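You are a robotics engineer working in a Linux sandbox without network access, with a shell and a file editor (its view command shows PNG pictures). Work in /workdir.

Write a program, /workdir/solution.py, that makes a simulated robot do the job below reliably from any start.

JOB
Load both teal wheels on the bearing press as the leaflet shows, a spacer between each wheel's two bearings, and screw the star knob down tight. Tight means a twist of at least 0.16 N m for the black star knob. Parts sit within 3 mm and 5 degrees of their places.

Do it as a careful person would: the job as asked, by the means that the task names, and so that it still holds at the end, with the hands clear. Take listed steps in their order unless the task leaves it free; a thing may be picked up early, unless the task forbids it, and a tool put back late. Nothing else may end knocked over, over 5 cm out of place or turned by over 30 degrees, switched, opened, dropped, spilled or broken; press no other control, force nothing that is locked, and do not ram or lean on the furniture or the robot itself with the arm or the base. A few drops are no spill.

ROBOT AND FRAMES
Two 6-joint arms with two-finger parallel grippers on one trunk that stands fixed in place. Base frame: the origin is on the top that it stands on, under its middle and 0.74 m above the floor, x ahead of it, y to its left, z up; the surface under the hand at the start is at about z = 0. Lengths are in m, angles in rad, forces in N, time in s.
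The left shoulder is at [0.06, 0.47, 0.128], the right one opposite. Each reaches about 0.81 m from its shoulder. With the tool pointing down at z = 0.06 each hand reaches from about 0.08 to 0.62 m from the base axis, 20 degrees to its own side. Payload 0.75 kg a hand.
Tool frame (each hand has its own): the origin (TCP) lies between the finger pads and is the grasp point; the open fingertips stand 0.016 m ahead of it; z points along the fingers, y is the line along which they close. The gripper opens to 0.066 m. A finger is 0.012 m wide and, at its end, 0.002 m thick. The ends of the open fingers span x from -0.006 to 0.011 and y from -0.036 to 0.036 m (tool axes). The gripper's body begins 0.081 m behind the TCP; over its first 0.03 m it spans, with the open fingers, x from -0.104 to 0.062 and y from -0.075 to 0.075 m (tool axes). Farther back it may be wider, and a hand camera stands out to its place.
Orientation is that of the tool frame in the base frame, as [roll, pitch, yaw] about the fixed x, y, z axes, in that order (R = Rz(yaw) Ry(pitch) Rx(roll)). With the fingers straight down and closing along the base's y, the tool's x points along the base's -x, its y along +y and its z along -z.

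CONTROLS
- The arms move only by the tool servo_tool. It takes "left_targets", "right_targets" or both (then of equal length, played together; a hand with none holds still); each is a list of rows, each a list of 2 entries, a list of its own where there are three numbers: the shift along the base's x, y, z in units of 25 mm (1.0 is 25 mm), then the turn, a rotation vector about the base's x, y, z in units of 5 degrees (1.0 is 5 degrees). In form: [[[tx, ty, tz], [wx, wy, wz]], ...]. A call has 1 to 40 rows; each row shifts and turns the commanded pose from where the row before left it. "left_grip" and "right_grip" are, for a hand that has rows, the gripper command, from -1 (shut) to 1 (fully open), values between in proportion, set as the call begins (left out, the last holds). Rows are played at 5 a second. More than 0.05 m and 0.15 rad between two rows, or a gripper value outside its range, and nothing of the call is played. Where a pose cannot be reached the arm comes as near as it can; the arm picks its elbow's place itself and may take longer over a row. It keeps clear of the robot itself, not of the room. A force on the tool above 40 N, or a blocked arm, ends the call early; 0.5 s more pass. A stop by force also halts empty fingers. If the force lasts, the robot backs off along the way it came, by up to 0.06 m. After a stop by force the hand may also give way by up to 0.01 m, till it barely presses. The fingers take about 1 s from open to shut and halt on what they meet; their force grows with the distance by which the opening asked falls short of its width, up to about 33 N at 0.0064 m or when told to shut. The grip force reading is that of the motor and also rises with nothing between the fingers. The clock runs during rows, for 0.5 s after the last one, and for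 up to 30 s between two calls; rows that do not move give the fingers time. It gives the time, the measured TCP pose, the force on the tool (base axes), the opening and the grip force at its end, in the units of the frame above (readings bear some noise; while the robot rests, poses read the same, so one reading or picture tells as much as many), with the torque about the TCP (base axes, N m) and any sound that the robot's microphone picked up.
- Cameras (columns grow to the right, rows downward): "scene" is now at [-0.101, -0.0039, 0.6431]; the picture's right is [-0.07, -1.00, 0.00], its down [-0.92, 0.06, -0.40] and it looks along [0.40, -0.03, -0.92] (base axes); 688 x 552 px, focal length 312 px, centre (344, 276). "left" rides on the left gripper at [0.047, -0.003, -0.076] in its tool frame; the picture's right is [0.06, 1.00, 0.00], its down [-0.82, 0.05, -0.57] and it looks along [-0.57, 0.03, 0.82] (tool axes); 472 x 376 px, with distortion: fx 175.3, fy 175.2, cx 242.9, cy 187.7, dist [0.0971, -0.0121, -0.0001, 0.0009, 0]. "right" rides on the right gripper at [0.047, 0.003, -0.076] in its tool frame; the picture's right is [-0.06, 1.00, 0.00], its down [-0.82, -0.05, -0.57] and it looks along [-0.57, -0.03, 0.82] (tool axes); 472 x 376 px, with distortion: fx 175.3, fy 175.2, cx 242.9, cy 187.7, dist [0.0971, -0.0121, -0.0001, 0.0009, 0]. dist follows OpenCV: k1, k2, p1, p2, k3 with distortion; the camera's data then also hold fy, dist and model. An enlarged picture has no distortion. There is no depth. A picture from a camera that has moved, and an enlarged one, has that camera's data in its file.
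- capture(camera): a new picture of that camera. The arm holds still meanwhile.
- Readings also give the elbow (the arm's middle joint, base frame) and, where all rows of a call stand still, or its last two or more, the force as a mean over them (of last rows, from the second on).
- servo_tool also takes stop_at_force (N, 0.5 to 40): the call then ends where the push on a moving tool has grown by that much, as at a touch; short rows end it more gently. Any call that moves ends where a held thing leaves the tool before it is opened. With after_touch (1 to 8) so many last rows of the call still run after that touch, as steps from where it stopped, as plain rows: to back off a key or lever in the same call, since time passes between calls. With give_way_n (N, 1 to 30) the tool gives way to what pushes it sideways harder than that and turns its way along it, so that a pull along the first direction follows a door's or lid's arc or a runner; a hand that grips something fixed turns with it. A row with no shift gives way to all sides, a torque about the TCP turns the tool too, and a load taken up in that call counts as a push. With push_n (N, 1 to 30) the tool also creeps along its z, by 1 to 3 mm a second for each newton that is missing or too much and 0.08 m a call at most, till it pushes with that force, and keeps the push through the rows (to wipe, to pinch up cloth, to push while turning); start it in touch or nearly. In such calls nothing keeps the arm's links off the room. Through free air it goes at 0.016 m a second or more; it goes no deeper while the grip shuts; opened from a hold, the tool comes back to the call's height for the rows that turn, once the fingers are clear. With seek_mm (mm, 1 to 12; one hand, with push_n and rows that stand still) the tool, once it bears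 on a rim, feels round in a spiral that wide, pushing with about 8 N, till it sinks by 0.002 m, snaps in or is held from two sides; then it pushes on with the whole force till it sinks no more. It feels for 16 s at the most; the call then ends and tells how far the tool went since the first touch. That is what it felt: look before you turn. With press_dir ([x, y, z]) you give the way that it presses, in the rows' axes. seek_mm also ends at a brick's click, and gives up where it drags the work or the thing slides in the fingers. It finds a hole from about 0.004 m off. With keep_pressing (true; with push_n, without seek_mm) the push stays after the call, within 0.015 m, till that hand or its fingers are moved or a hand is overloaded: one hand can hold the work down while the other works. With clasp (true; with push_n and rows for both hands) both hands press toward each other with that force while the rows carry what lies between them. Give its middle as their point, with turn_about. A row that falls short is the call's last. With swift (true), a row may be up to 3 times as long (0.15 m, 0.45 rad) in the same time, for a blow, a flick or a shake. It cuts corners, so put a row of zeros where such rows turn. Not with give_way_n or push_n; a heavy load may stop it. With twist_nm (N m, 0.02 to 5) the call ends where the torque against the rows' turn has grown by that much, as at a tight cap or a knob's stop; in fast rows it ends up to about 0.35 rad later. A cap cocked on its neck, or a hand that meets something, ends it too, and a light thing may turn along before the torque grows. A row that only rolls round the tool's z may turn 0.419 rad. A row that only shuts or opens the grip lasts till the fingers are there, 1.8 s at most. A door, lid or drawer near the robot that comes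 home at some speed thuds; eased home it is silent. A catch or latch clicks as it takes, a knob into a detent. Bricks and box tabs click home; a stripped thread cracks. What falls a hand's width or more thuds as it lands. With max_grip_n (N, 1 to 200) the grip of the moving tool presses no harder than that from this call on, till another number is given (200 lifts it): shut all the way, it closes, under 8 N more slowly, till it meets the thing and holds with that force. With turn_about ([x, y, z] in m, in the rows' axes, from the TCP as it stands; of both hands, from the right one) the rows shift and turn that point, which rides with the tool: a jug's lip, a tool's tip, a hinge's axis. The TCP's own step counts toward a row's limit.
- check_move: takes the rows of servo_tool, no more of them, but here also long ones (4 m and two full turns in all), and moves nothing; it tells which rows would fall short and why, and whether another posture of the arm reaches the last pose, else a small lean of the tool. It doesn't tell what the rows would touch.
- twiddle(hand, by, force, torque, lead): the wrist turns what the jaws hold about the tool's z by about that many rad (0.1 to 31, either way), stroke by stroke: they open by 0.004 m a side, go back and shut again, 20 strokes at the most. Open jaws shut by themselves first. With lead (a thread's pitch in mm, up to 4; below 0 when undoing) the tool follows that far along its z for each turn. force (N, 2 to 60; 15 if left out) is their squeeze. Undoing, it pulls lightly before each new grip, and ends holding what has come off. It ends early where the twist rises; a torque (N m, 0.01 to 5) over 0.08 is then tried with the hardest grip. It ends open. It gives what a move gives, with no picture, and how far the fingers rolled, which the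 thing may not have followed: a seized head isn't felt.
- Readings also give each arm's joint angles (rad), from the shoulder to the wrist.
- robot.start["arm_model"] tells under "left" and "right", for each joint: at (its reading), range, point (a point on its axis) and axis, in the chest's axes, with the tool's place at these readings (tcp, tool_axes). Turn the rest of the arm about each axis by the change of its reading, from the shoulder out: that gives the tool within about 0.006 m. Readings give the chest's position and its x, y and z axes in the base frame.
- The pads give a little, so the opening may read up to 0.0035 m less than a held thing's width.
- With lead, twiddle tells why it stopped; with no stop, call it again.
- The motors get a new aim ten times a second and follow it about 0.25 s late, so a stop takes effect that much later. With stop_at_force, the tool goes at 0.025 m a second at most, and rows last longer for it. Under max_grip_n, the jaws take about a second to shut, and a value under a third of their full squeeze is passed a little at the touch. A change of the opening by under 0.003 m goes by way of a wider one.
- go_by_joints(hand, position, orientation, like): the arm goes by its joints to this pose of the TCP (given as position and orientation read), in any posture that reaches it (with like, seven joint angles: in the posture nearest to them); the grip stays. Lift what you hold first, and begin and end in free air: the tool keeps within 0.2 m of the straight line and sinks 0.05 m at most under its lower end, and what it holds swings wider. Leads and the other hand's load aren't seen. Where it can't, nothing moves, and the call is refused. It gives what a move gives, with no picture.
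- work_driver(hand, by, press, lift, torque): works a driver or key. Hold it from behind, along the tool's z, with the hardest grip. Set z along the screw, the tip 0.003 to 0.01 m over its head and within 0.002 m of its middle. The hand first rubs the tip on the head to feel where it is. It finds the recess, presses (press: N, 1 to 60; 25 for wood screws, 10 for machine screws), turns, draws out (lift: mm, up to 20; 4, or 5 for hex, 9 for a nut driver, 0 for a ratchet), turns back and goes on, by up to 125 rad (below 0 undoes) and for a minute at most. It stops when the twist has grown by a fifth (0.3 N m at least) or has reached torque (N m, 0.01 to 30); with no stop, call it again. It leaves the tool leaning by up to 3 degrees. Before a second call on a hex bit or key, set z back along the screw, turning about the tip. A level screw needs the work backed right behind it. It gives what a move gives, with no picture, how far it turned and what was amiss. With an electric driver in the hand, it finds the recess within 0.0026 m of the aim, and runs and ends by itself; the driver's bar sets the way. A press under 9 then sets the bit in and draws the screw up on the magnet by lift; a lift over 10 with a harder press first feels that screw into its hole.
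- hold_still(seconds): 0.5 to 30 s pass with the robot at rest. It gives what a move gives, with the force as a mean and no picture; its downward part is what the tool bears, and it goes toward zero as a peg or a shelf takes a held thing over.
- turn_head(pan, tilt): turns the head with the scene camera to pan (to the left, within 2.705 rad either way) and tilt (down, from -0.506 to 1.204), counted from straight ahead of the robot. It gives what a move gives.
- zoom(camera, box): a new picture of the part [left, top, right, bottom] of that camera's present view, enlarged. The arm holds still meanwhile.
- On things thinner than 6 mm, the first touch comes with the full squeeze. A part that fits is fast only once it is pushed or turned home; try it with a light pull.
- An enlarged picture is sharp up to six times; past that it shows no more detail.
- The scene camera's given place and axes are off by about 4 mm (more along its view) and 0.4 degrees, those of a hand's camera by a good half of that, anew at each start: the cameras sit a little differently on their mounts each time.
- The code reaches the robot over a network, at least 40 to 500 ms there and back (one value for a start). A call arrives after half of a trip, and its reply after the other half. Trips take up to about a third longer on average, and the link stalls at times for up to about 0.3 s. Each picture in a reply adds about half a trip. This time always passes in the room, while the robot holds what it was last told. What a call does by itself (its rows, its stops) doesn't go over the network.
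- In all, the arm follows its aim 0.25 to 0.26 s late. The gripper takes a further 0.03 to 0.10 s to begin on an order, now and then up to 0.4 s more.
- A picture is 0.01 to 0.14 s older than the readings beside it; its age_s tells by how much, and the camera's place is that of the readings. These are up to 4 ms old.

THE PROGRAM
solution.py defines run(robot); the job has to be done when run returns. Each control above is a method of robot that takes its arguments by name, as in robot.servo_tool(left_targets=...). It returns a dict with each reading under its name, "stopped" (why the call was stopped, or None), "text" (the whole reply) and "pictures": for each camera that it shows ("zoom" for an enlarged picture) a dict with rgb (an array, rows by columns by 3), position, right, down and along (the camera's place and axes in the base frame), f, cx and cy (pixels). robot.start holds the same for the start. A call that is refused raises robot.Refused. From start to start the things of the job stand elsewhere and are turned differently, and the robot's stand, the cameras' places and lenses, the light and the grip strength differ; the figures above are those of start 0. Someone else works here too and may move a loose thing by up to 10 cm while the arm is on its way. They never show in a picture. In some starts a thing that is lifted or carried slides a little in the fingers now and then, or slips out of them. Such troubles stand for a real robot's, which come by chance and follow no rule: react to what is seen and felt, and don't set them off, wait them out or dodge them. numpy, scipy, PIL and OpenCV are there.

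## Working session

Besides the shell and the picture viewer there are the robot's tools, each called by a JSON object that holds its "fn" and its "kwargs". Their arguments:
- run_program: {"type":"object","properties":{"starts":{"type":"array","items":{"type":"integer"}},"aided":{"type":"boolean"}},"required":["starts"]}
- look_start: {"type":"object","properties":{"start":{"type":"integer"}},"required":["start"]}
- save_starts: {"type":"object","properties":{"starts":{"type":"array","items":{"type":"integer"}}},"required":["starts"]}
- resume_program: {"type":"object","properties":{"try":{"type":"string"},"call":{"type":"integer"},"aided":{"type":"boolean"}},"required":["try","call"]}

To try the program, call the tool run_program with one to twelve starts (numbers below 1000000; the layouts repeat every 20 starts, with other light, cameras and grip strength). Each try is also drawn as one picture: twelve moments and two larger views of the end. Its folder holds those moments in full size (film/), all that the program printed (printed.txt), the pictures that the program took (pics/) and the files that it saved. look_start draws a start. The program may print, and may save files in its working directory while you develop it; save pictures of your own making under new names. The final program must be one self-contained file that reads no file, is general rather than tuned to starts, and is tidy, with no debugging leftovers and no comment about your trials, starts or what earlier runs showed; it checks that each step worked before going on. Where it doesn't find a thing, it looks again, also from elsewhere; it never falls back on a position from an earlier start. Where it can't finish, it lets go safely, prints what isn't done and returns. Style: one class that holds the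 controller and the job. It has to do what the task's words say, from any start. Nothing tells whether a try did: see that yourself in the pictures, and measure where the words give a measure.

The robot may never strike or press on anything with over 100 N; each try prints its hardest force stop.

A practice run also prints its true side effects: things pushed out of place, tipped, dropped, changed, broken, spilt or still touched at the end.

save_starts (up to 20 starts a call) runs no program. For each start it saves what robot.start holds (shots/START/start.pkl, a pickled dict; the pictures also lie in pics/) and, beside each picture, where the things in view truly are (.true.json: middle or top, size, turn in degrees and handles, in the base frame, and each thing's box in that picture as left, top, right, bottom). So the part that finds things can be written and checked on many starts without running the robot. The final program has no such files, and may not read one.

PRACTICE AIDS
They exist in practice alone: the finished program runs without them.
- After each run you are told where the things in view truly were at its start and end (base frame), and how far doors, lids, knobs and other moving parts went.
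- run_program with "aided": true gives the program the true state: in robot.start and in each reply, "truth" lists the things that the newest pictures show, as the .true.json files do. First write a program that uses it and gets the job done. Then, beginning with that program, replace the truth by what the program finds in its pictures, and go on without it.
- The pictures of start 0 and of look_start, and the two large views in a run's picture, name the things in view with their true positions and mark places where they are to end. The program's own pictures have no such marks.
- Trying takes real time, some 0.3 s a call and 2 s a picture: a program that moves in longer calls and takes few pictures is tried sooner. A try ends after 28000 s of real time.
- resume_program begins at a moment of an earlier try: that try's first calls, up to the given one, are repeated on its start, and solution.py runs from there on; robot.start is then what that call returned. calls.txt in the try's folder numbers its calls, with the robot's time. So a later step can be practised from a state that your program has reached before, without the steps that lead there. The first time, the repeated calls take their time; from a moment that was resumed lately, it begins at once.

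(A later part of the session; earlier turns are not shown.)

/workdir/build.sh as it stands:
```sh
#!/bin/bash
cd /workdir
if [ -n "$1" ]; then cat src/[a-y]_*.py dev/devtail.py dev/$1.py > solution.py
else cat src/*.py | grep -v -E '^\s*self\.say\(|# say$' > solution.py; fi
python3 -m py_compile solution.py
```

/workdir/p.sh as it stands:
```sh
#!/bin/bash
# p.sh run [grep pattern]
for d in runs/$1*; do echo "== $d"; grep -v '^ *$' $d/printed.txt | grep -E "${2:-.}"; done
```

```bash
cd /workdir && cat src/f_work.py src/z_run.py dev/devtail.py dev/x8.py; ls dev runs | tail -60
```

```text
    # ---------------------------------------------------------------- the knob

    def wound_back(self, hand):
        """The azimuth at the rod from which the wrist has the most room to roll clockwise."""
        out = self.rod[hand]["tip"] - self.shoulder(hand)
        return np.arctan2(out[1], out[0]) - 0.5

    def wind(self, hand, by, **options):
        """Rolls the wrist clockwise while the hand sinks with the thread; returns whether it ran through."""
        count = int(abs(by) / 0.12) + 1
        spin = self.command[hand][:, 2] * by / count  # about any other axis the tool would wobble
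        row = [(spin * PITCH / (2 * np.pi) / 0.025).tolist(), (spin / (5 * DEG)).tolist()]
        return self.send(hand, [row] * count, self.aim[hand] + [0, 0, 0, 0, 0, by * self.sense(hand)], **options)

    def wind_to(self, hand, axes):
        joints = self.reach_for(hand, self.aimed_pose(hand)[0], axes)
        if not self.wind(hand, (joints - self.aim[hand])[5] * self.sense(hand)):
            raise RuntimeError("the wrist was stopped as it turned back")

    def start_knob(self):
        """Sets the held knob on the cone of the rod's tip, turns it into the thread and lets go."""
        hand, rod = self.hand, self.rod[self.hand]
        azimuth = self.wound_back(hand)
        self.tag = "knob"  # say
        for ahead in (0.7, -1.3, 2.7, 0.7):
            rod["aim"] = ahead * MM * heading(azimuth) - 0.7 * MM * unit(flat(rod["tip"] - self.shoulder(hand)))
            self.centre_over_rod("knob", azimuth, 0)
            self.glide(hand, (ROD + HEIGHT["knob"] - 0.006 - self.height(aimed=True)) * UP, 0.012)
            touched = self.pose(hand)[0]
            self.play(hand, [self.aim[hand]] * 5, push_n=6, seek_mm=4)
            self.aim[hand] = self.joints(hand)
            went = self.pose(hand)[0] - touched
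            self.say("seek", went * 1000, "sunk %.1f" % ((ROD + HEIGHT["knob"] - self.height()) * 1000), "found at", tool_axes(azimuth, 0).T @ (self.pose(hand)[0] + self.pose(hand)[1] @ self.hold[0] - rod["tip"]) * 1000)
            if not self.holding("knob"):
                raise RuntimeError("the knob has left the fingers")
            if went[2] < -2 * MM or np.linalg.norm(flat(went)) < 3 * MM:
                break
        else:
            raise RuntimeError("the knob didn't find the rod")
        try:
            self.wind(hand, 5 * LOBE, twist_nm=TIGHT)
        finally:
            self.release(0.066)

    def sight_knob(self, near):
        """The pose of the knob on the rod and whether the rod's end shows in it; None if it doesn't sit there."""
        hand, rod = self.hand, self.rod[self.hand]
        self.level[hand] = rod["level"]
        top, axes = np.r_[near[:2], rod["tip"][2] + 0.01], tool_axes(self.wound_back(hand) - abs(self.sidestep()), 0)
        self.rise(hand)
        if apart(self.pose(hand)[0], top) < 0.03:
            self.wind_to(hand, axes)
        self.travel(hand, top + 0.04 * UP, axes, 2 * MM, gap=0.066)
        view = self.look(hand, top, 0.04)
        starts = [top] + [place for place, _ in self.search(view, "knob", top, 0.02)[:1]]
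        place, axes, share = max((self.examine(view, "knob", start) for start in starts), key=lambda found: found[2])
        self.say("knob on rod", (place - rod["tip"]) * 1000, "%.2f" % share)
        if share < 0.4 or apart(place, top) > 0.025 or abs(place - top)[2] > 0.015 or angle(axes[:, 2], UP) > 12 * DEG:
            return None
        # Seen from aside, the rod's bright end shows in the hole only once the knob is down.
        end, face = self.colour_at(view, place - (HOME[-1] - ROD) * UP, 1.5), self.colour_at(view, place, 9)
        self.say("  end/face", end.mean(), face.mean())
        return place, axes, end.mean() > 1.3 * face.mean()

    def grasp_knob(self, top, axes):
        """Winds the wrist back and closes the fingers on the knob near this pose; returns where it saw its top."""
        hand, first = self.hand, self.wound_back(self.hand)
        # With the camera towards a lobe, the fingers lie in valleys.
        tool = tool_axes(first - (first - np.arctan2(axes[1, 0], axes[0, 0])) % LOBE, 0)
        self.wind_to(hand, tool)
        for _ in range(3):
            self.move(hand, top + self.grasp_point("knob", 0), tool, 1 * MM)
            view = self.look(hand, top, 0.03)
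            top, axes = self.locate(view, "knob", top, axes, 0.008, tilt=2, twist=5)
            self.say("  knob off", view["tool"][1].T @ (top - view["tool"][0]) * 1000, "twist %.1f" % (((np.arctan2(axes[1, 0], axes[0, 0]) - np.arctan2(view["tool"][1][1, 0], view["tool"][1][0, 0])) / DEG + 30) % 60 - 30))
            miss = top + self.grasp_point("knob", 0) - view["tool"][0]
            if np.linalg.norm(flat(miss)) < 1.5 * MM and abs(miss[2]) < 3 * MM:
                break
        self.grip(hand, 0)
        if not self.holds(hand, "knob"):
            raise RuntimeError("the knob isn't between the fingers")
        return top

    def stroke(self, free):
        """Turns the held knob as far as the wrist goes; returns whether it got tight. Free lists the twists
        that it took to turn the knob while it was loose."""
        hand = self.hand
        if self.wind(hand, 4 * LOBE, twist_nm=TIGHT):
            free.append(self.twist(hand))
            return False
        while self.aim[hand][5] * self.sense(hand) < 2.95 and self.wind(hand, 0.03) and self.holds(hand, "knob"):
            self.say("  twist", self.twist(hand), "%.3f" % self.joints(hand)[5], "free", free)
            if self.twist(hand) - np.median(free or TIGHT / 2) > 1.6 * TIGHT:
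                return True
        return False

    def screw(self, top, axes):
        """Turns the knob at this pose, stroke by stroke, till it is tight; returns where it is then."""
        hand, free = self.hand, []
        self.move(hand, top + 0.04 * UP)
        for _ in range(16):
            try:
                top = self.grasp_knob(top, axes)
                tight = self.stroke(free)
                tcp, tool = self.pose(hand)
                self.say("stroke", (tcp - self.grasp_point("knob", 0) - top) * 1000, self.state[hand + "_wrist_force"], self.twist(hand), "%.1f" % (self.gap(hand) * 1000))
                top, axes = np.r_[tcp[:2], top[2]], turn(UP * np.arctan2(tool[1, 0], tool[0, 0]))
            finally:
                self.grip(hand, 0.066)
            if tight:
                return top
        raise RuntimeError("the knob doesn't get tight")

    def twist(self, hand):
        """The torque with which the hand turns clockwise, seen from above."""
        return self.state[hand + "_torque"][2]

    def fasten(self):
        """Screws the knob down tight and checks that it has come home; returns whether it is on the rod."""
        before = self.sight_knob(self.rod[self.hand]["tip"])
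        if before:
            after = self.sight_knob(self.screw(*before[:2]))
            if not after or not after[2] and (before[0] - after[0])[2] < 5 * MM:
                raise RuntimeError("the knob is tight, but hasn't come down to its place")
        return before is not None

    # ---------------------------------------------------------------- the job

    def review(self):
        """Surveys the bench anew, and follows the press if it has been moved."""
        before = self.press
        self.tag = "survey"  # say
        self.survey()
        self.say("survey", self.press["place"] * 1000, " ".join("%s%s" % (t["kind"][:2], (t["place"][:2] * 1000).astype(int)) for t in self.things if t["kind"] != "peg"))
        if before and np.linalg.norm(self.press["place"] - before["place"]) > 0.008:
            for rod in self.rod.values():
                rod["tip"] = rod["tip"] + self.press["place"] - before["place"]
        for hand in HANDS:
            if not self.loaded and hand not in self.rod and self.reaches_rod(hand, LEAN):
                self.tag = "rod"  # say
                self.take_over(hand)
                self.sight_rod(hand)

    def finish(self, kind):
        """Sees to it that the part last had in a hand is home; returns whether it is on the rod at all."""
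        return self.hand in self.rod and (self.fasten() if kind == "knob" else self.seat(kind))

    def load(self, kind):
        """Takes the job on from where it stands till the next part is home."""
        if not self.holding(kind) and self.finish(kind):
            return
        self.fetch(kind)
        if kind == "knob":
            self.start_knob()
        else:
            self.thread(kind)
        if not self.finish(kind):
            raise RuntimeError(f"the {kind} isn't on the rod")

    def attempt(self, action, *arguments):
        """Runs an action; tells what went wrong, if anything, and returns whether it went through."""
        try:
            action(*arguments)
            return True
        except (RuntimeError, ValueError, self.robot.Refused) as trouble:
            print(f"Step {self.loaded + 1}: {trouble}.")
            self.say("TROUBLE", trouble)
            return False

    def let_go(self):
        """Puts down what is still held, and takes the hands clear."""
        if self.hand and self.holding(ORDER[self.loaded]):
            self.attempt(self.set_down, ORDER[self.loaded], self.hand, LEAN)
        for hand in HANDS:
            self.attempt(self.park, hand)

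    def work(self):
        while self.loaded < len(ORDER) and self.troubles < 9:
            mapped = (self.loaded and not self.troubles) or self.attempt(self.review)
            if mapped and self.attempt(self.load, ORDER[self.loaded]):
                self.loaded += 1
                self.hand, self.left_at, self.tried, self.phantoms, self.troubles = None, None, [], [], 0
            else:
                self.troubles += 1
                if self.hand and self.left_at is None and not self.holding(ORDER[self.loaded]):
                    self.left_at = self.pose(self.hand)[0]
        self.let_go()
        if self.loaded < len(ORDER):
            print("Not done: " + ", ".join(ORDER[self.loaded:]) + " still to be put on, and the knob to be tightened.")
        else:
            print("Both wheels are loaded and the knob is tight.")


def run(robot):
    WheelPress(robot).work()

import pickle, traceback
np.set_printoptions(precision=2, suppress=True, linewidth=200)
class Dev(WheelPress):
    def __init__(s,robot):
        s.log=[('start',{},robot.start)]; s.fits=[]; s.tag=None; s.truth={}
        if 'RESUME' in globals():
            import base64,zlib
            start,snap,scene=pickle.loads(zlib.decompress(base64.b64decode(RESUME))); now=robot.start
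            for p in list(start['pictures'].values())+[scene]: p['rgb']=np.zeros(p['shape'],np.uint8)
            robot.start=start; s.log=[('start',{},start)]; WheelPress.__init__(s,robot); s.state=now; s.scene=scene
            s.aim={h:s.joints(h) for h in HANDS}
            if snap: s.__dict__.update(pickle.loads(snap))
        else: WheelPress.__init__(s,robot)
    def call(s,name,**k):
        r=WheelPress.call(s,name,**k); r['tag']=s.tag; r['aim']=dict(s.aim); r['snap']=s.snap()
        if 'pictures' in r:
            for p in r['pictures'].values(): p['n']=len(s.log)
        s.log.append((name,k,r))
        if r.get('stopped'): print('  [%d] STOP'%(len(s.log)-1),name,r['stopped'][:70])
        return r
    def fit(s,view,shape,place,axes,reach=12,**k):
        k["reach"]=reach
        o=WheelPress.fit(s,view,shape,place,axes,**k)
        s.fits.append(dict(n=view['picture'].get('n',0),view={a:b for a,b in view.items() if a not in('image','picture')},shape=shape,guess=(place,axes),k=k,out=o,tag=s.tag))
        return o
    def find_tip(s,view,guess,span,hole=None):
        o=WheelPress.find_tip(view,guess,span,hole)
        s.fits.append(dict(n=view['picture'].get('n',0),view={a:b for a,b in view.items() if a not in('image','picture')},shape=arc(3.1,0,ANY,16),guess=(guess,span,hole),k='tip',out=(o[0],np.eye(3),o[1]+.2),tag=s.tag))
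        s.say('  tip',(o[0]-guess)[:2]*1000,'%.2f'%o[1],*(['off part',(o[0]-hole[1])*1000] if hole else []))
        return o
    def examine(s,view,kind,place,*a):
        n=len(s.fits); o=WheelPress.examine(s,view,kind,place,*a); del s.fits[n:-1]
        if view['tool'] is not None: s.say('  examine',kind,o[0]*1000,'tilt',o[1][:2,2]/DEG,'%.2f'%o[2])
        return o
    def snap(s): return pickle.dumps({k:v for k,v in s.__dict__.items() if k not in('robot','state','log','fits','tag','truth','scene','start')})
    def say(s,*a): print('[%d %.0fs]'%(len(s.log)-1,s.state['time']),*a)
    def true(s,word): return [np.array(t['centre'][:2]+[t['foot_top_z'][1]]) for t in s.robot.start['truth'] if word in t['name']]
    def save(s):
        for n,k,r in s.log[1:]:
            for p in r.get('pictures',{}).values():
                if 'rgb' in p: p['png']=cv2.imencode('.png',p.pop('rgb')[...,::-1])[1]
        pickle.dump(dict(log=s.log,fits=s.fits,end=s.snap()),open('log.pkl','wb'))
def run(robot):
    g=Dev(robot)
    try: experiment(g)
    except Exception: print("FAIL"," <- ".join(f.name for f in traceback.extract_tb(__import__("sys").exc_info()[2])[::-1]),traceback.format_exc().splitlines()[-1])
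    g.save()
    print(' \n'*1200)
def experiment(g):
    g.work(); g.say('END',g.loaded)
030_start134
030_start137
030_start138
030_start139
031_start142
031_start144
031_start154
031_start157
032_start0
032_start1
032_start7
032_start8
033_start1
033_start14
033_start17
033_start2
034_start2
035_start162
035_start165
035_start170
035_start179
036_start183
036_start186
036_start190
036_start199
037_start0
037_start7
038_start201
038_start204
038_start208
038_start209
038_start211
039_start212
039_start213
039_start214
039_start215
039_start216
040_start212
040_start213
040_start216
040_start217
041_start218
041_start220
041_start221
041_start223
041_start227
042_start222
042_start225
042_start226
042_start230
042_start239
043_start224
043_start228
043_start231
043_start235
044_start3350
044_start5041
044_start6416
044_start7302
044_start9187
```

```bash
cd /workdir && ./build.sh x8 && ls runs/044_start9187 && cat runs/044_start9187/printed.txt && sed -n 195,262p runs/044_start9187/calls.txt | cut -c1-200; df -h /workdir | tail -1
```

```text
calls.txt
film.png
printed.txt
solution.py
Step 6: the bearing doesn't show where it should be.
Step 6: the bearing doesn't show where it should be.
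Step 6: the bearing doesn't show where it should be.
Step 6: the bearing doesn't show where it should be.
Step 6: the bearing doesn't show where it should be.
Step 6: the bearing doesn't show where it should be.
Step 6: the bearing doesn't show where it should be.
Step 6: the bearing doesn't show where it should be.
Step 6: the fingers didn't get down beside the bearing.
Not done: bearing, spacer, wheel, bearing, drift, knob still to be put on, and the knob to be tightened.
195 367.1 s servo_tool
196 367.3 s zoom
197 369.8 s servo_tool
198 369.9 s zoom
199 372.4 s servo_tool
200 372.6 s zoom
201 375.7 s servo_tool
202 378.6 s servo_tool
203 380.5 s servo_tool
204 382.6 s servo_tool
205 383.9 s servo_tool
206 386.2 s servo_tool
207 386.4 s zoom
208 386.9 s zoom
209 390.6 s servo_tool
210 390.8 s check_move
211 392.9 s servo_tool
212 395.6 s servo_tool
213 395.8 s zoom
214 396.6 s check_move
215 399.1 s servo_tool
216 399.3 s zoom
217 401.7 s servo_tool
218 403.8 s servo_tool
219 406.1 s servo_tool
220 406.3 s zoom
221 408.8 s servo_tool
222 410.9 s servo_tool
223 413.2 s servo_tool
224 413.4 s zoom
225 416.1 s servo_tool
226 416.3 s zoom
227 418.8 s servo_tool
228 421.1 s servo_tool
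229 423.4 s servo_tool
230 425.8 s servo_tool
231 426.0 s zoom
232 428.4 s servo_tool
233 428.6 s zoom
234 431.1 s servo_tool
235 433.4 s servo_tool
236 433.6 s zoom
237 436.6 s servo_tool
238 436.8 s zoom
239 438.4 s servo_tool
240 443.0 s servo_tool
241 443.1 s capture
242 443.5 s zoom
243 444.6 s zoom
244 445.6 s zoom
245 446.6 s zoom
246 447.6 s zoom
247 448.6 s zoom
248 456.7 s servo_tool
249 459.0 s servo_tool
250 459.2 s zoom
251 461.8 s servo_tool
252 462.0 s zoom
253 464.5 s servo_tool
254 464.7 s zoom
255 467.2 s servo_tool
256 469.5 s servo_tool
257 471.8 s servo_tool
258 474.1 s servo_tool
259 474.3 s zoom
260 476.8 s servo_tool
261 477.0 s zoom
262 479.9 s servo_tool
/dev/vda        252G  2.8G   79G   4% /
```

{"fn": "run_program", "kwargs": {"starts": [9187,6416]}}

```text
start 9187: the program ran to its end; ended at 818 s after 494 calls; force stops 0; side effects: none; picture: runs/045_start9187/film.png
truly, at the start (base frame, m): bearing press middle [0.297, -0.013, 0.071], turned -27.0 degrees; blue sealed bearing middle [0.244, 0.101, 0.026], turned -91.0 degrees; bearing spacer middle [0.246, 0.221, 0.027], turned -91.0 degrees; teal stunt wheel middle [0.37, 0.18, 0.042], turned -91.0 degrees; blue sealed bearing middle [0.245, 0.161, 0.026], turned -91.0 degrees; red press drift middle [0.198, 0.147, 0.019], turned 108.0 degrees; blue sealed bearing middle [0.242, -0.159, 0.026], turned -91.0 degrees; bearing spacer middle [0.241, -0.279, 0.027], turned -91.0 degrees; teal stunt wheel middle [0.366, -0.24, 0.042], turned -91.0 degrees; blue sealed bearing middle [0.241, -0.219, 0.026], turned -91.0 degrees; red press drift middle [0.334, -0.418, 0.019], turned -79.0 degrees; black star knob middle [0.315, -0.35, 0.026], turned -91.0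 degrees; wheel press kit board middle [0.348, -0.03, 0.018], turned -91.0 degrees; wheel press leaflet middle [0.625, -0.011, 0.133], turned -90.0 degrees; grease pot middle [0.276, -0.555, 0.023], turned -100.0 degrees
truly, at the end (base frame, m): bearing press middle [0.297, -0.013, 0.071], turned -27.0 degrees; blue sealed bearing middle [0.244, 0.101, 0.026], turned -91.0 degrees; bearing spacer middle [0.246, 0.221, 0.027], turned -91.0 degrees; teal stunt wheel middle [0.37, 0.18, 0.042], turned -91.0 degrees; blue sealed bearing middle [0.177, 0.22, 0.004], turned -130.0 degrees; red press drift middle [0.297, -0.012, 0.073], turned 113.0 degrees; blue sealed bearing middle [0.297, -0.013, 0.062], turned -72.0 degrees; teal stunt wheel middle [0.297, -0.013, 0.054], turned -54.0 degrees; blue sealed bearing middle [0.297, -0.013, 0.046], turned -77.0 degrees; red press drift middle [0.334, -0.418, 0.019], turned -79.0 degrees; black star knob middle [0.315, -0.35, 0.026], turned -91.0 degrees; lube dropper middle [0.376, 0.51, 0.039], turned 90.0 degrees; paste pot middle [0.276, 0.515, 0.021], turned -100.0 degrees; threadlock dropper middle [0.376, -0.56, 0.039], turned 90.0 degrees; grease pot middle [0.276, -0.555, 0.023], turned -100.0 degrees; teal stunt peg middle [0.466, 0.51, 0.025], turned 90.0 degrees
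er, wheel, bearing, drift, knob still to be put on, and the knob to be tightened.
[494 818s] END 5

start 6416: the program ran to its end; ended at 1132 s after 564 calls; force stops 0; side effects: none; picture: runs/045_start6416/film.png
truly, at the start (base frame, m): bearing press middle [0.251, 0.03, 0.071], turned -90.0 degrees; blue sealed bearing middle [0.206, 0.16, 0.026], turned -90.0 degrees; bearing spacer middle [0.206, 0.28, 0.027], turned -90.0 degrees; teal stunt wheel middle [0.331, 0.24, 0.042], turned -90.0 degrees; blue sealed bearing middle [0.206, 0.22, 0.026], turned -90.0 degrees; red press drift middle [0.424, 0.104, 0.019], turned 40.0 degrees; blue sealed bearing middle [0.206, -0.1, 0.026], turned -90.0 degrees; bearing spacer middle [0.206, -0.22, 0.027], turned -90.0 degrees; teal stunt wheel middle [0.331, -0.18, 0.042], turned -90.0 degrees; blue sealed bearing middle [0.206, -0.16, 0.026], turned -90.0 degrees; red press drift middle [0.117, -0.072, 0.007], turned -180.0 degrees; black star knob middle [0.281, -0.29, 0.026], turned -90.0 degrees; wheel press kit board middle [0.311, 0.03, 0.018], turned -90.0 degrees; wheel press leaflet middle [0.583, 0.025, 0.133], turned -91.0 degrees
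truly, at the end (base frame, m): bearing press middle [0.262, 0.018, 0.071], turned -102.0 degrees; blue sealed bearing middle [0.262, 0.018, 0.083], turned -100.0 degrees; bearing spacer middle [0.263, 0.018, 0.054], turned -146.0 degrees; teal stunt wheel middle [0.262, 0.018, 0.054], turned -144.0 degrees; blue sealed bearing middle [0.262, 0.018, 0.045], turned -122.0 degrees; red press drift middle [0.262, 0.018, 0.111], turned 8.0 degrees; teal stunt wheel middle [0.262, 0.018, 0.092], turned -59.0 degrees; red press drift middle [0.263, 0.018, 0.073], turned 109.0 degrees; black star knob middle [0.262, 0.018, 0.127], turned -33.0 degrees; threadlock dropper middle [0.326, -0.51, 0.039], turned 90.0 degrees; lube dropper middle [0.326, 0.56, 0.039], turned 90.0 degrees; purple stunt peg middle [0.416, -0.51, 0.025], turned 90.0 degrees; teal stunt peg middle [0.416, 0.56, 0.025], turned 90.0 degrees; grease pot middle [0.226, -0.505, 0.023], turned -100.0 degrees; paste pot middle [0.226, 0.565, 0.021], turned -100.0 degrees; purple stunt peg middle [0.476, -0.505, 0.025], turned 90.0 degrees
   end/face 0.35611996 0.14535916
Both wheels are loaded and the knob is tight.
[564 1131s] END 11
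```

```bash
cd /workdir && grep -v '^ *$' runs/045_start9187/printed.txt | cut -c1-170 | head -190
```

```text
[13 21s] survey [296.84 -20.92  42.5 ] wh[ 368 -250] wh[370 172] dr[199 139] dr[ 337 -431] be[ 243 -168] be[ 243 -229] be[246 152] be[246  92] sp[ 242 -289] sp[246 212] k
[18 34s]   tip [-1.9  5.4] 0.73
[22 40s]   tip [-3.1  5.4] 0.78
[22 40s]   tip [ -2.5 -15.8] 0.10
[22 40s] left rod [288.63 -26.48 131.45] [ 3.54  1.44 -0.75]
[27 52s]   tip [-0.4  1.4] 0.75
[27 52s]   tip [-10.4 -17.9] 0.32
[30 56s]   tip [-1.5  0.7] 0.74
[30 56s]   tip [-9.  11.4] 0.17
[30 56s] right rod [296.47 -12.57 130.26] [ 0.62  0.54 -3.06]
[30 56s] --- bearing right [ 243.  -229.2   29. ] tilt [0. 0.]
[34 63s]   examine bearing [ 239.04 -219.52   30.61] tilt [0.46 0.44] 1.00
[35 63s]   az 24 False
[38 69s]   down [ 0.62 -0.13  0.48]
[41 73s] held [-0.12  0.   -1.21] [ 0.14 -0.27] 20.7
[45 80s]   tip [ 0.  -0.1] 0.66
[47 83s]   tip [0.1 0. ] 0.52 off part [ -0.21   0.98 -13.73]
[48 86s] entered 13.9 aim [-0.32 -0.62]
[49 89s] release at 8.2 0
[54 97s]   tip [-0.2  0.2] 0.73
[55 97s] on rod bearing [-0.38 -0.52  1.6 ] 0.82 ray -0.8
[55 97s] --- spacer right [ 242.  -289.5   32. ] tilt [0. 0.]
[60 105s]   examine spacer [ 238.69 -278.59   31.98] tilt [-3.4  3.1] 0.76
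[60 105s]   spacer on peg True size says 20.7
[61 105s]   az 16 False
[65 113s]   down [-0.85  0.35  1.56]
[68 117s] held [-0.83 -0.05  1.26] [ 0.18 -0.02] 12.2
[72 124s]   tip [-0.1  0.3] 0.66
[77 134s]   tip [ 0.1 -0.2] 0.33 off part [ -1.28   0.74 -18.91]
[79 136s]   tip [-0.1  0.3] 0.43 off part [ -0.58   0.65 -18.19]
[84 146s]   tip [0.7 0. ] 0.39 off part [ -1.07   0.06 -18.29]
[89 155s]   tip [0.2 0. ] 0.36 off part [ -1.11   0.64 -18.1 ]
[90 158s] entered 11.5 aim [-0.32 -0.62]
[91 162s] release at 3.7 0
[96 170s]   tip [-0.8 -0.1] 0.71
[97 170s] on rod spacer [-1.61 -1.58  6.71] 0.68 ray -2.2
[97 170s] --- wheel right [ 368. -250.   52.] tilt [0. 0.]
[105 189s]   examine wheel [ 368.41 -240.43   56.06] tilt [-1.1  -0.45] 0.98
[113 209s]   examine wheel [ 363.05 -240.84   52.43] tilt [1.59 0.26] 1.00
[114 209s]   az 359 False
[117 214s]   down [-0.92  0.73  0.62]
[120 219s] held [-1.09 -0.13 -0.12] [-1.88  0.27] 31.0
[125 228s]   tip [-0.7 -0.2] 0.46
[128 230s]   tip [-0.1 -1.6] 0.43 off part [ -0.33  -1.05 -30.39]
[131 233s]   tip [ 0.  -0.8] 0.45 off part [ -0.59  -0.29 -32.61]
[135 238s]   tip [-0.1 -0.1] 0.43 off part [ -0.2    0.38 -31.9 ]
[136 242s] entered 12.0 aim [-0.32 -0.62]
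[137 246s] release at 3.1 0
[142 254s]   tip [0.1 2.5] 0.74
[143 254s] on rod wheel [-0.19 -0.74 -1.27] 0.96 ray -3.6
[143 254s] --- bearing right [ 243.6 -168.6   29. ] tilt [0. 0.]
[148 262s]   examine bearing [ 241.04 -159.02   31.75] tilt [-0.66  0.25] 1.00
[149 262s]   az 30 False
[154 272s]   down [-0.18  0.63  0.57]
[157 276s] held [-0.04 -0.02 -0.01] [0.   0.07] 20.7
[161 283s]   tip [0.  2.6] 0.68
[163 286s]   tip [ 0.7 -0.5] 0.46 off part [ -0.37  -0.33 -13.39]
[165 288s]   tip [ 0.2 -1.8] 0.38 off part [ -0.73  -0.45 -14.48]
[169 296s]   tip [-0.2 -1.6] 0.44 off part [ -0.35  -0.45 -14.8 ]
[173 303s]   tip [ 0.  -0.2] 0.46 off part [ -0.37   0.17 -15.88]
[174 306s] entered -0.5 aim [-0.32 -0.62]
[175 306s]   tip [ 0.  -0.7] 0.32 off part [ 0.  -0.7 -7. ]
[179 311s]   tip [-0.9  3.9] 0.69
[181 314s]   tip [0.2 0. ] 0.44 off part [ -0.61   0.86 -14.49]
[184 319s]   tip [ 1.1 -1.4] 0.37 off part [  0.07  -0.29 -15.  ]
[187 324s]   tip [-0.2 -0.8] 0.41 off part [ -0.37  -0.58 -15.79]
[192 333s]   tip [ 0.  -1.6] 0.49 off part [ -0.73  -0.12 -16.11]
[193 336s] entered -0.1 aim [-0.26 -0.78]
[194 336s]   tip [-2.8  0.6] 0.32 off part [-2.8  0.6 -7. ]
[198 341s]   tip [-0.9  3.8] 0.69
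[203 351s]   tip [-0.3  0.2] 0.53 off part [ -0.23   0.8  -15.82]
[206 356s]   tip [ 0.1 -0.3] 0.50 off part [  0.99   0.38 -14.71]
[207 359s] entered 9.8 aim [-1.33 -0.38]
  [208] STOP servo_tool stopped in row 6 (right hand): the force on the tool changed by as muc
[211 369s] release at 13.0 2
[217 378s]   tip [0.3 0.2] 0.79
[218 378s] on rod bearing [-0.68 -0.83  7.  ] 0.81 ray 3.3
[229 402s]   tip [0.3 0. ] 0.75
[230 402s] on rod bearing [-0.49 -0.67  1.12] 0.81 ray -1.8
[230 402s] --- drift left [199.11 139.35  26.  ] tilt [-1.   0.2]
[237 418s]   examine drift [180.53 132.31  28.18] tilt [ 3.57 -0.23] 0.89
[238 418s]   az -39 False
[241 423s]   down [-0.11 -1.12  0.73]
[244 427s] held [-3.16  0.22  0.37] [ 0.72 -3.51] 28.4
[248 434s]   tip [-1.2 -0.2] 0.74
[251 439s]   tip [-0.2  0.3] 0.67 off part [ -0.55   0.48 -22.06]
[253 441s]   tip [-0.3 -0.3] 0.68 off part [ -0.52   0.77 -21.4 ]
[256 446s]   tip [0.4 0.3] 0.66 off part [  0.55   0.78 -22.15]
[260 453s]   tip [-0.1 -0.2] 0.72 off part [ -0.32   0.51 -20.95]
[261 456s] entered 12.6 aim [-0.29  0.64]
[262 459s] release at 3.4 0
[267 467s]   tip [-0.1 -0.1] 0.77
[268 467s] on rod drift [-1.31  0.97  2.03] 0.59 ray -3.6
[268 467s] --- bearing left [246.6 152.4  29. ] tilt [0. 0.]
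[273 475s]   examine bearing [230.9  145.93  32.72] tilt [1.39 0.37] 1.00
[274 475s]   az -31 False
[280 485s]   down [ 0.01 -0.48  1.41]
[283 489s] held [-1.61 -0.01  2.14] [0.13 0.15] 20.4
[287 496s]   tip [0.4 0. ] 0.79
[290 501s]   tip [-0.6  0. ] 0.62 off part [ -0.77   1.26 -17.21]
[292 503s]   tip [ 0.1 -0.1] 0.65 off part [  0.18   1.08 -16.39]
[294 506s]   tip [0.3 0.3] 0.71 off part [  0.01   1.21 -13.47]
[296 508s]   tip [-0.2  0.2] 0.68 off part [ -0.13   0.6  -16.6 ]
[297 512s] entered 0.6 aim [-0.29  0.64]
Step 6: the bearing doesn't show where it should be.
[298 512s] TROUBLE the bearing doesn't show where it should be
[307 518s] survey [296.25 -21.13  42.5 ] wh[370 172] dr[ 337 -431] be[246  92] sp[246 212] kn[ 318 -362]
[310 529s]   tip [ 0.1 -1.3] 0.74
Step 6: the bearing doesn't show where it should be.
[312 531s] TROUBLE the bearing doesn't show where it should be
[321 538s] survey [296.25 -21.13  42.5 ] wh[370 172] dr[ 337 -431] be[246  92] sp[246 212] kn[ 318 -362]
[322 538s] SET DOWN [160. 300.   7.] lean 27
  [326] STOP servo_tool stopped in row 13 (left hand): the force on the tool changed by as muc
[328 558s] --- bearing left [160. 300.   7.] tilt [-0.  0.]
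[332 563s]   examine bearing [158.57 300.05   6.36] tilt [0.27 0.45] 1.00
[333 563s]   az 29 False
[340 575s]   down [-0.18  0.09  0.85]
[343 579s] held [-1.96  0.02  0.6 ] [ 0.15 -0.02] 21.0
[350 596s]   tip [2.4 1.4] 0.79
[352 598s]   tip [-1.  0.] 0.68 off part [ -0.52   1.09 -16.  ]
[354 601s]   tip [0.4 0.2] 0.77 off part [  0.68   1.22 -15.61]
[359 610s]   tip [-0.3 -0.3] 0.73 off part [ -0.37   0.85 -14.11]
[361 613s]   tip [0.2 0.2] 0.69 off part [ -0.18   1.05 -16.53]
[362 616s] entered -0.5 aim [-0.29  0.64]
Step 6: the bearing doesn't show where it should be.
[363 616s] TROUBLE the bearing doesn't show where it should be
[372 622s] survey [296.25 -21.13  42.5 ] wh[370 172] dr[ 337 -431] be[246  92] sp[246 212] kn[ 318 -362]
[375 633s]   tip [-1.5 -2.1] 0.79
Step 6: the bearing doesn't show where it should be.
[380 642s] TROUBLE the bearing doesn't show where it should be
[389 649s] survey [296.22 -21.11  42.5 ] wh[370 172] dr[ 337 -431] be[246  92] sp[246 212] kn[ 318 -362]
[392 660s]   tip [-1.9 -2.8] 0.74
Step 6: the bearing doesn't show where it should be.
[394 662s] TROUBLE the bearing doesn't show where it should be
[403 668s] survey [296.22 -21.11  42.5 ] wh[370 172] dr[ 337 -431] be[246  92] sp[246 212] kn[ 318 -362]
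[404 668s] SET DOWN [235. 330.  19.] lean 27
  [407] STOP servo_tool stopped in row 14 (left hand): the force on the tool changed by as muc
[409 686s] --- bearing left [235. 330.  19.] tilt [-0. -0.]
[413 691s]   examine bearing [234.3  328.21  22.19] tilt [-1.25 -0.25] 1.00
[414 691s]   az 20 False
[417 696s]   down [-0.38  0.56  0.56]
[420 701s] held [-2.56  0.02  0.21] [0.21 0.24] 20.5
[427 716s]   tip [0.6 0. ] 0.81
[430 721s]   tip [-0.8  0. ] 0.72 off part [ -0.23   0.9  -14.08]
[433 726s]   tip [-0.1 -0.3] 0.69 off part [ -0.4    0.76 -15.58]
[436 730s]   tip [0.3 0.3] 0.70 off part [ -0.28   1.1  -14.69]
[438 733s]   tip [-0.1 -0.2] 0.84 off part [ -0.19   0.27 -14.86]
[439 736s] entered 2.5 aim [-0.29  0.64]
Step 6: the bearing doesn't show where it should be.
[440 736s] TROUBLE the bearing doesn't show where it should be
[449 742s] survey [296.25 -21.13  42.5 ] wh[370 172] dr[ 337 -431] be[246  92] sp[246 212] kn[ 318 -362]
[452 753s]   tip [-1.3 -1.8] 0.79
Step 6: the bearing doesn't show where it should be.
[454 756s] TROUBLE the bearing doesn't show where it should be
[463 762s] survey [296.36 -21.18  42.5 ] wh[370 172] dr[ 337 -431] be[246  92] sp[246 212] kn[ 318 -362]
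[466 773s]   tip [-1.5 -2.7] 0.73
Step 6: the bearing doesn't show where it should be.
[468 775s] TROUBLE the bearing doesn't show where it should be
[477 782s] survey [296.24 -21.12  42.5 ] wh[370 172] dr[ 337 -431] be[246  92] sp[246 212] kn[ 318 -362]
[478 782s] SET DOWN [160. 210.   7.] lean 27
  [481] STOP servo_tool stopped in row 11 (left hand): the force on the tool changed by as muc
[483 800s] --- bearing left [160. 210.   7.] tilt [0. 0.]
[487 805s]   examine bearing [158.25 206.37   8.66] tilt [ 2.18 -0.26] 1.00
[488 805s]   az -40 False
  [491] STOP servo_tool stopped in row 6 (left hand): the force on the tool changed by as much
  [492] STOP servo_tool stopped in row 5 (left hand): the force on the tool changed by as much
[492 812s]   down [-1.17  1.13  9.11]
Step 6: the fingers didn't get down beside the bearing.
[492 812s] TROUBLE the fingers didn't get down beside the bearing
Not done: bearing, spacer, wheel, bearing, drift, knob still to be put on, and the knob to be tightened.
[494 818s] END 5
```

```bash
cd /workdir && grep -v '^ *$' runs/045_start6416/printed.txt | cut -c1-170 | sed -n '/--- knob/,$p'; ./p.sh 045_start6416 ' rod \[|survey'; cat mk.py t13.py
```

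```text
[438 788s] --- knob right [ 271.79 -292.82   32.  ] tilt [-0.64  0.27]
[444 799s]   examine knob [ 280.39 -286.99   34.48] tilt [-2.68 -4.29] 0.68
[445 799s]   az 328 False
[454 816s]   down [0.35 0.72 1.11]
[457 821s] held [0.13 0.29 0.87] [-3.32 -1.75] 35.4
[462 831s]   tip [0.9 0.3] 0.54
  [472] STOP servo_tool stopped in row 5 (right hand): it sank and bears again, or is held fro
[472 858s] seek [-0.2  0.1 -3.6] sunk 0.5 found at [ -0.47  -0.34 -15.5 ]
[483 892s]   examine knob [247.83  32.58 146.46] tilt [0.74 1.94] 0.68
[483 892s]   examine knob [247.83  32.58 146.46] tilt [0.75 1.93] 0.68
[483 892s] knob on rod [ 1.49  1.19 16.71] 0.68
[483 892s]   end/face 0.14039923 0.1347621
[489 902s]   knob off [ 0.05 -0.93  7.06] twist 0.1
[491 912s] stroke [ 2.92 -2.02  1.47] [6.0, 11.0, -0.1] 0.04 34.3
[495 924s]   knob off [ 0.23 -0.19  5.64] twist 0.9
[497 935s] stroke [ 1.45 -0.78  0.47] [8.1, 15.1, 4.2] 0.06 35.8
[501 947s]   knob off [0.49 0.97 6.16] twist 2.2
[503 958s] stroke [ 0.94 -0.4   0.78] [1.8, 2.6, -0.6] 0.07 33.9
[507 970s]   knob off [0.43 0.07 6.25] twist 11.2
[509 980s] stroke [ 3.53 -2.32  1.96] [4.7, 9.0, 0.2] 0.03 35.4
[513 993s]   knob off [-0.17 -0.11  5.99] twist 11.2
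[515 1003s] stroke [-0.66  0.8   3.71] [7.2, 17.0, 4.9] 0.05 34.2
[521 1019s]   knob off [3.05 1.39 0.8 ] twist 11.0
[524 1024s]   knob off [-2.38 -0.28  8.41] twist 22.5
[527 1029s]   knob off [0.75 0.47 6.14] twist 22.5
[529 1039s] stroke [ 4.73 -3.7   1.11] [0.8, -2.9, -0.4] 0.04 35.5
[535 1056s]   knob off [ 2.2  -0.62 -0.78] twist 9.6
[539 1063s]   knob off [-2.18  0.65  9.87] twist 21.9
[544 1072s]   knob off [ 1.05 -0.3   4.97] twist 21.8
[546 1082s] stroke [ 0.85 -0.02 -3.78] [0.8, -0.7, 0.8] 0.02 35.7
[550 1095s]   knob off [-0.26 -0.64  5.04] twist 1.3
  [552] STOP servo_tool stopped in row 31 (right hand): the torque grew by the amount asked; t
[553 1105s]   twist 0.0 1.152 free [0.04, 0.06, 0.07, 0.03, 0.05, 0.04, 0.02]
[554 1106s]   twist 0.24 1.154 free [0.04, 0.06, 0.07, 0.03, 0.05, 0.04, 0.02]
[555 1107s]   twist 0.32 1.180 free [0.04, 0.06, 0.07, 0.03, 0.05, 0.04, 0.02]
[555 1107s] stroke [ 0.03  0.29 -1.94] [6.2, 10.3, 5.7] 0.32 34.0
[562 1124s]   examine knob [259.74  21.08 139.87] tilt [0.66 2.  ] 0.67
[562 1124s]   examine knob [259.73  21.14 140.  ] tilt [0.44 3.69] 0.61
[562 1124s] knob on rod [ 13.4  -10.31  10.12] 0.67
[562 1124s]   end/face 0.35611996 0.14535916
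Both wheels are loaded and the knob is tight.
[564 1131s] END 11
== runs/045_start6416
[13 22s] survey [238.   25.   42.5] wh[318 232] wh[ 318 -184] dr[411  97] dr[106 -74] be[196 212] be[ 196 -162] be[196 153] be[ 196 -103] sp[ 196 -221] sp[196 271] kn[ 271 -292]
[21 40s] left rod [245.07  28.69 128.52] [ 0.75 -0.82  3.44]
[30 59s] right rod [245.14  30.89 129.75] [-2.69 -1.74  1.59]
[483 892s] knob on rod [ 1.49  1.19 16.71] 0.68
[562 1124s] knob on rod [ 13.4  -10.31  10.12] 0.67
"""mk.py cols width run:call[r] ..."""
exec(open('/workdir/show.py').read().split('if __name__')[0])
C={}; ims=[]
for a in sys.argv[3:]:
    run,ns=a.split(':')
    if run not in C: C[run]=load(run)
    for n in ns.split(','): ims.append(tile(C[run],max(i for i,l in enumerate(C[run]['log']) if i<=int(n.rstrip('r')) and l[2].get('pictures')),int(sys.argv[2]),not n.endswith('r')))
sheet(ims,int(sys.argv[1]))
exec(open('/workdir/show.py').read().split('if __name__')[0])
np.set_printoptions(precision=1,suppress=True,linewidth=200)
D=load(sys.argv[1]); h=sys.argv[2]
for i in range(int(sys.argv[3]),int(sys.argv[4])+1):
    n,k,r=D['log'][i]
    if h+'_targets' in k and n=='servo_tool':
        rows=np.array(k[h+'_targets']); print(i,len(rows),rows[:,0].sum(0)*25,np.array(r[h+'_position'])*1000,(np.array(r[h+'_joint angles'])[JOINTS]*1000).astype(int),r[h+'_wrist_force'],'%.1f'%(r[h+'_finger_gap']*1000),(r['stopped'] or '')[:22])
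    elif n not in('zoom','servo_tool','capture'): print(i,n,k,r['text'][:700])
```

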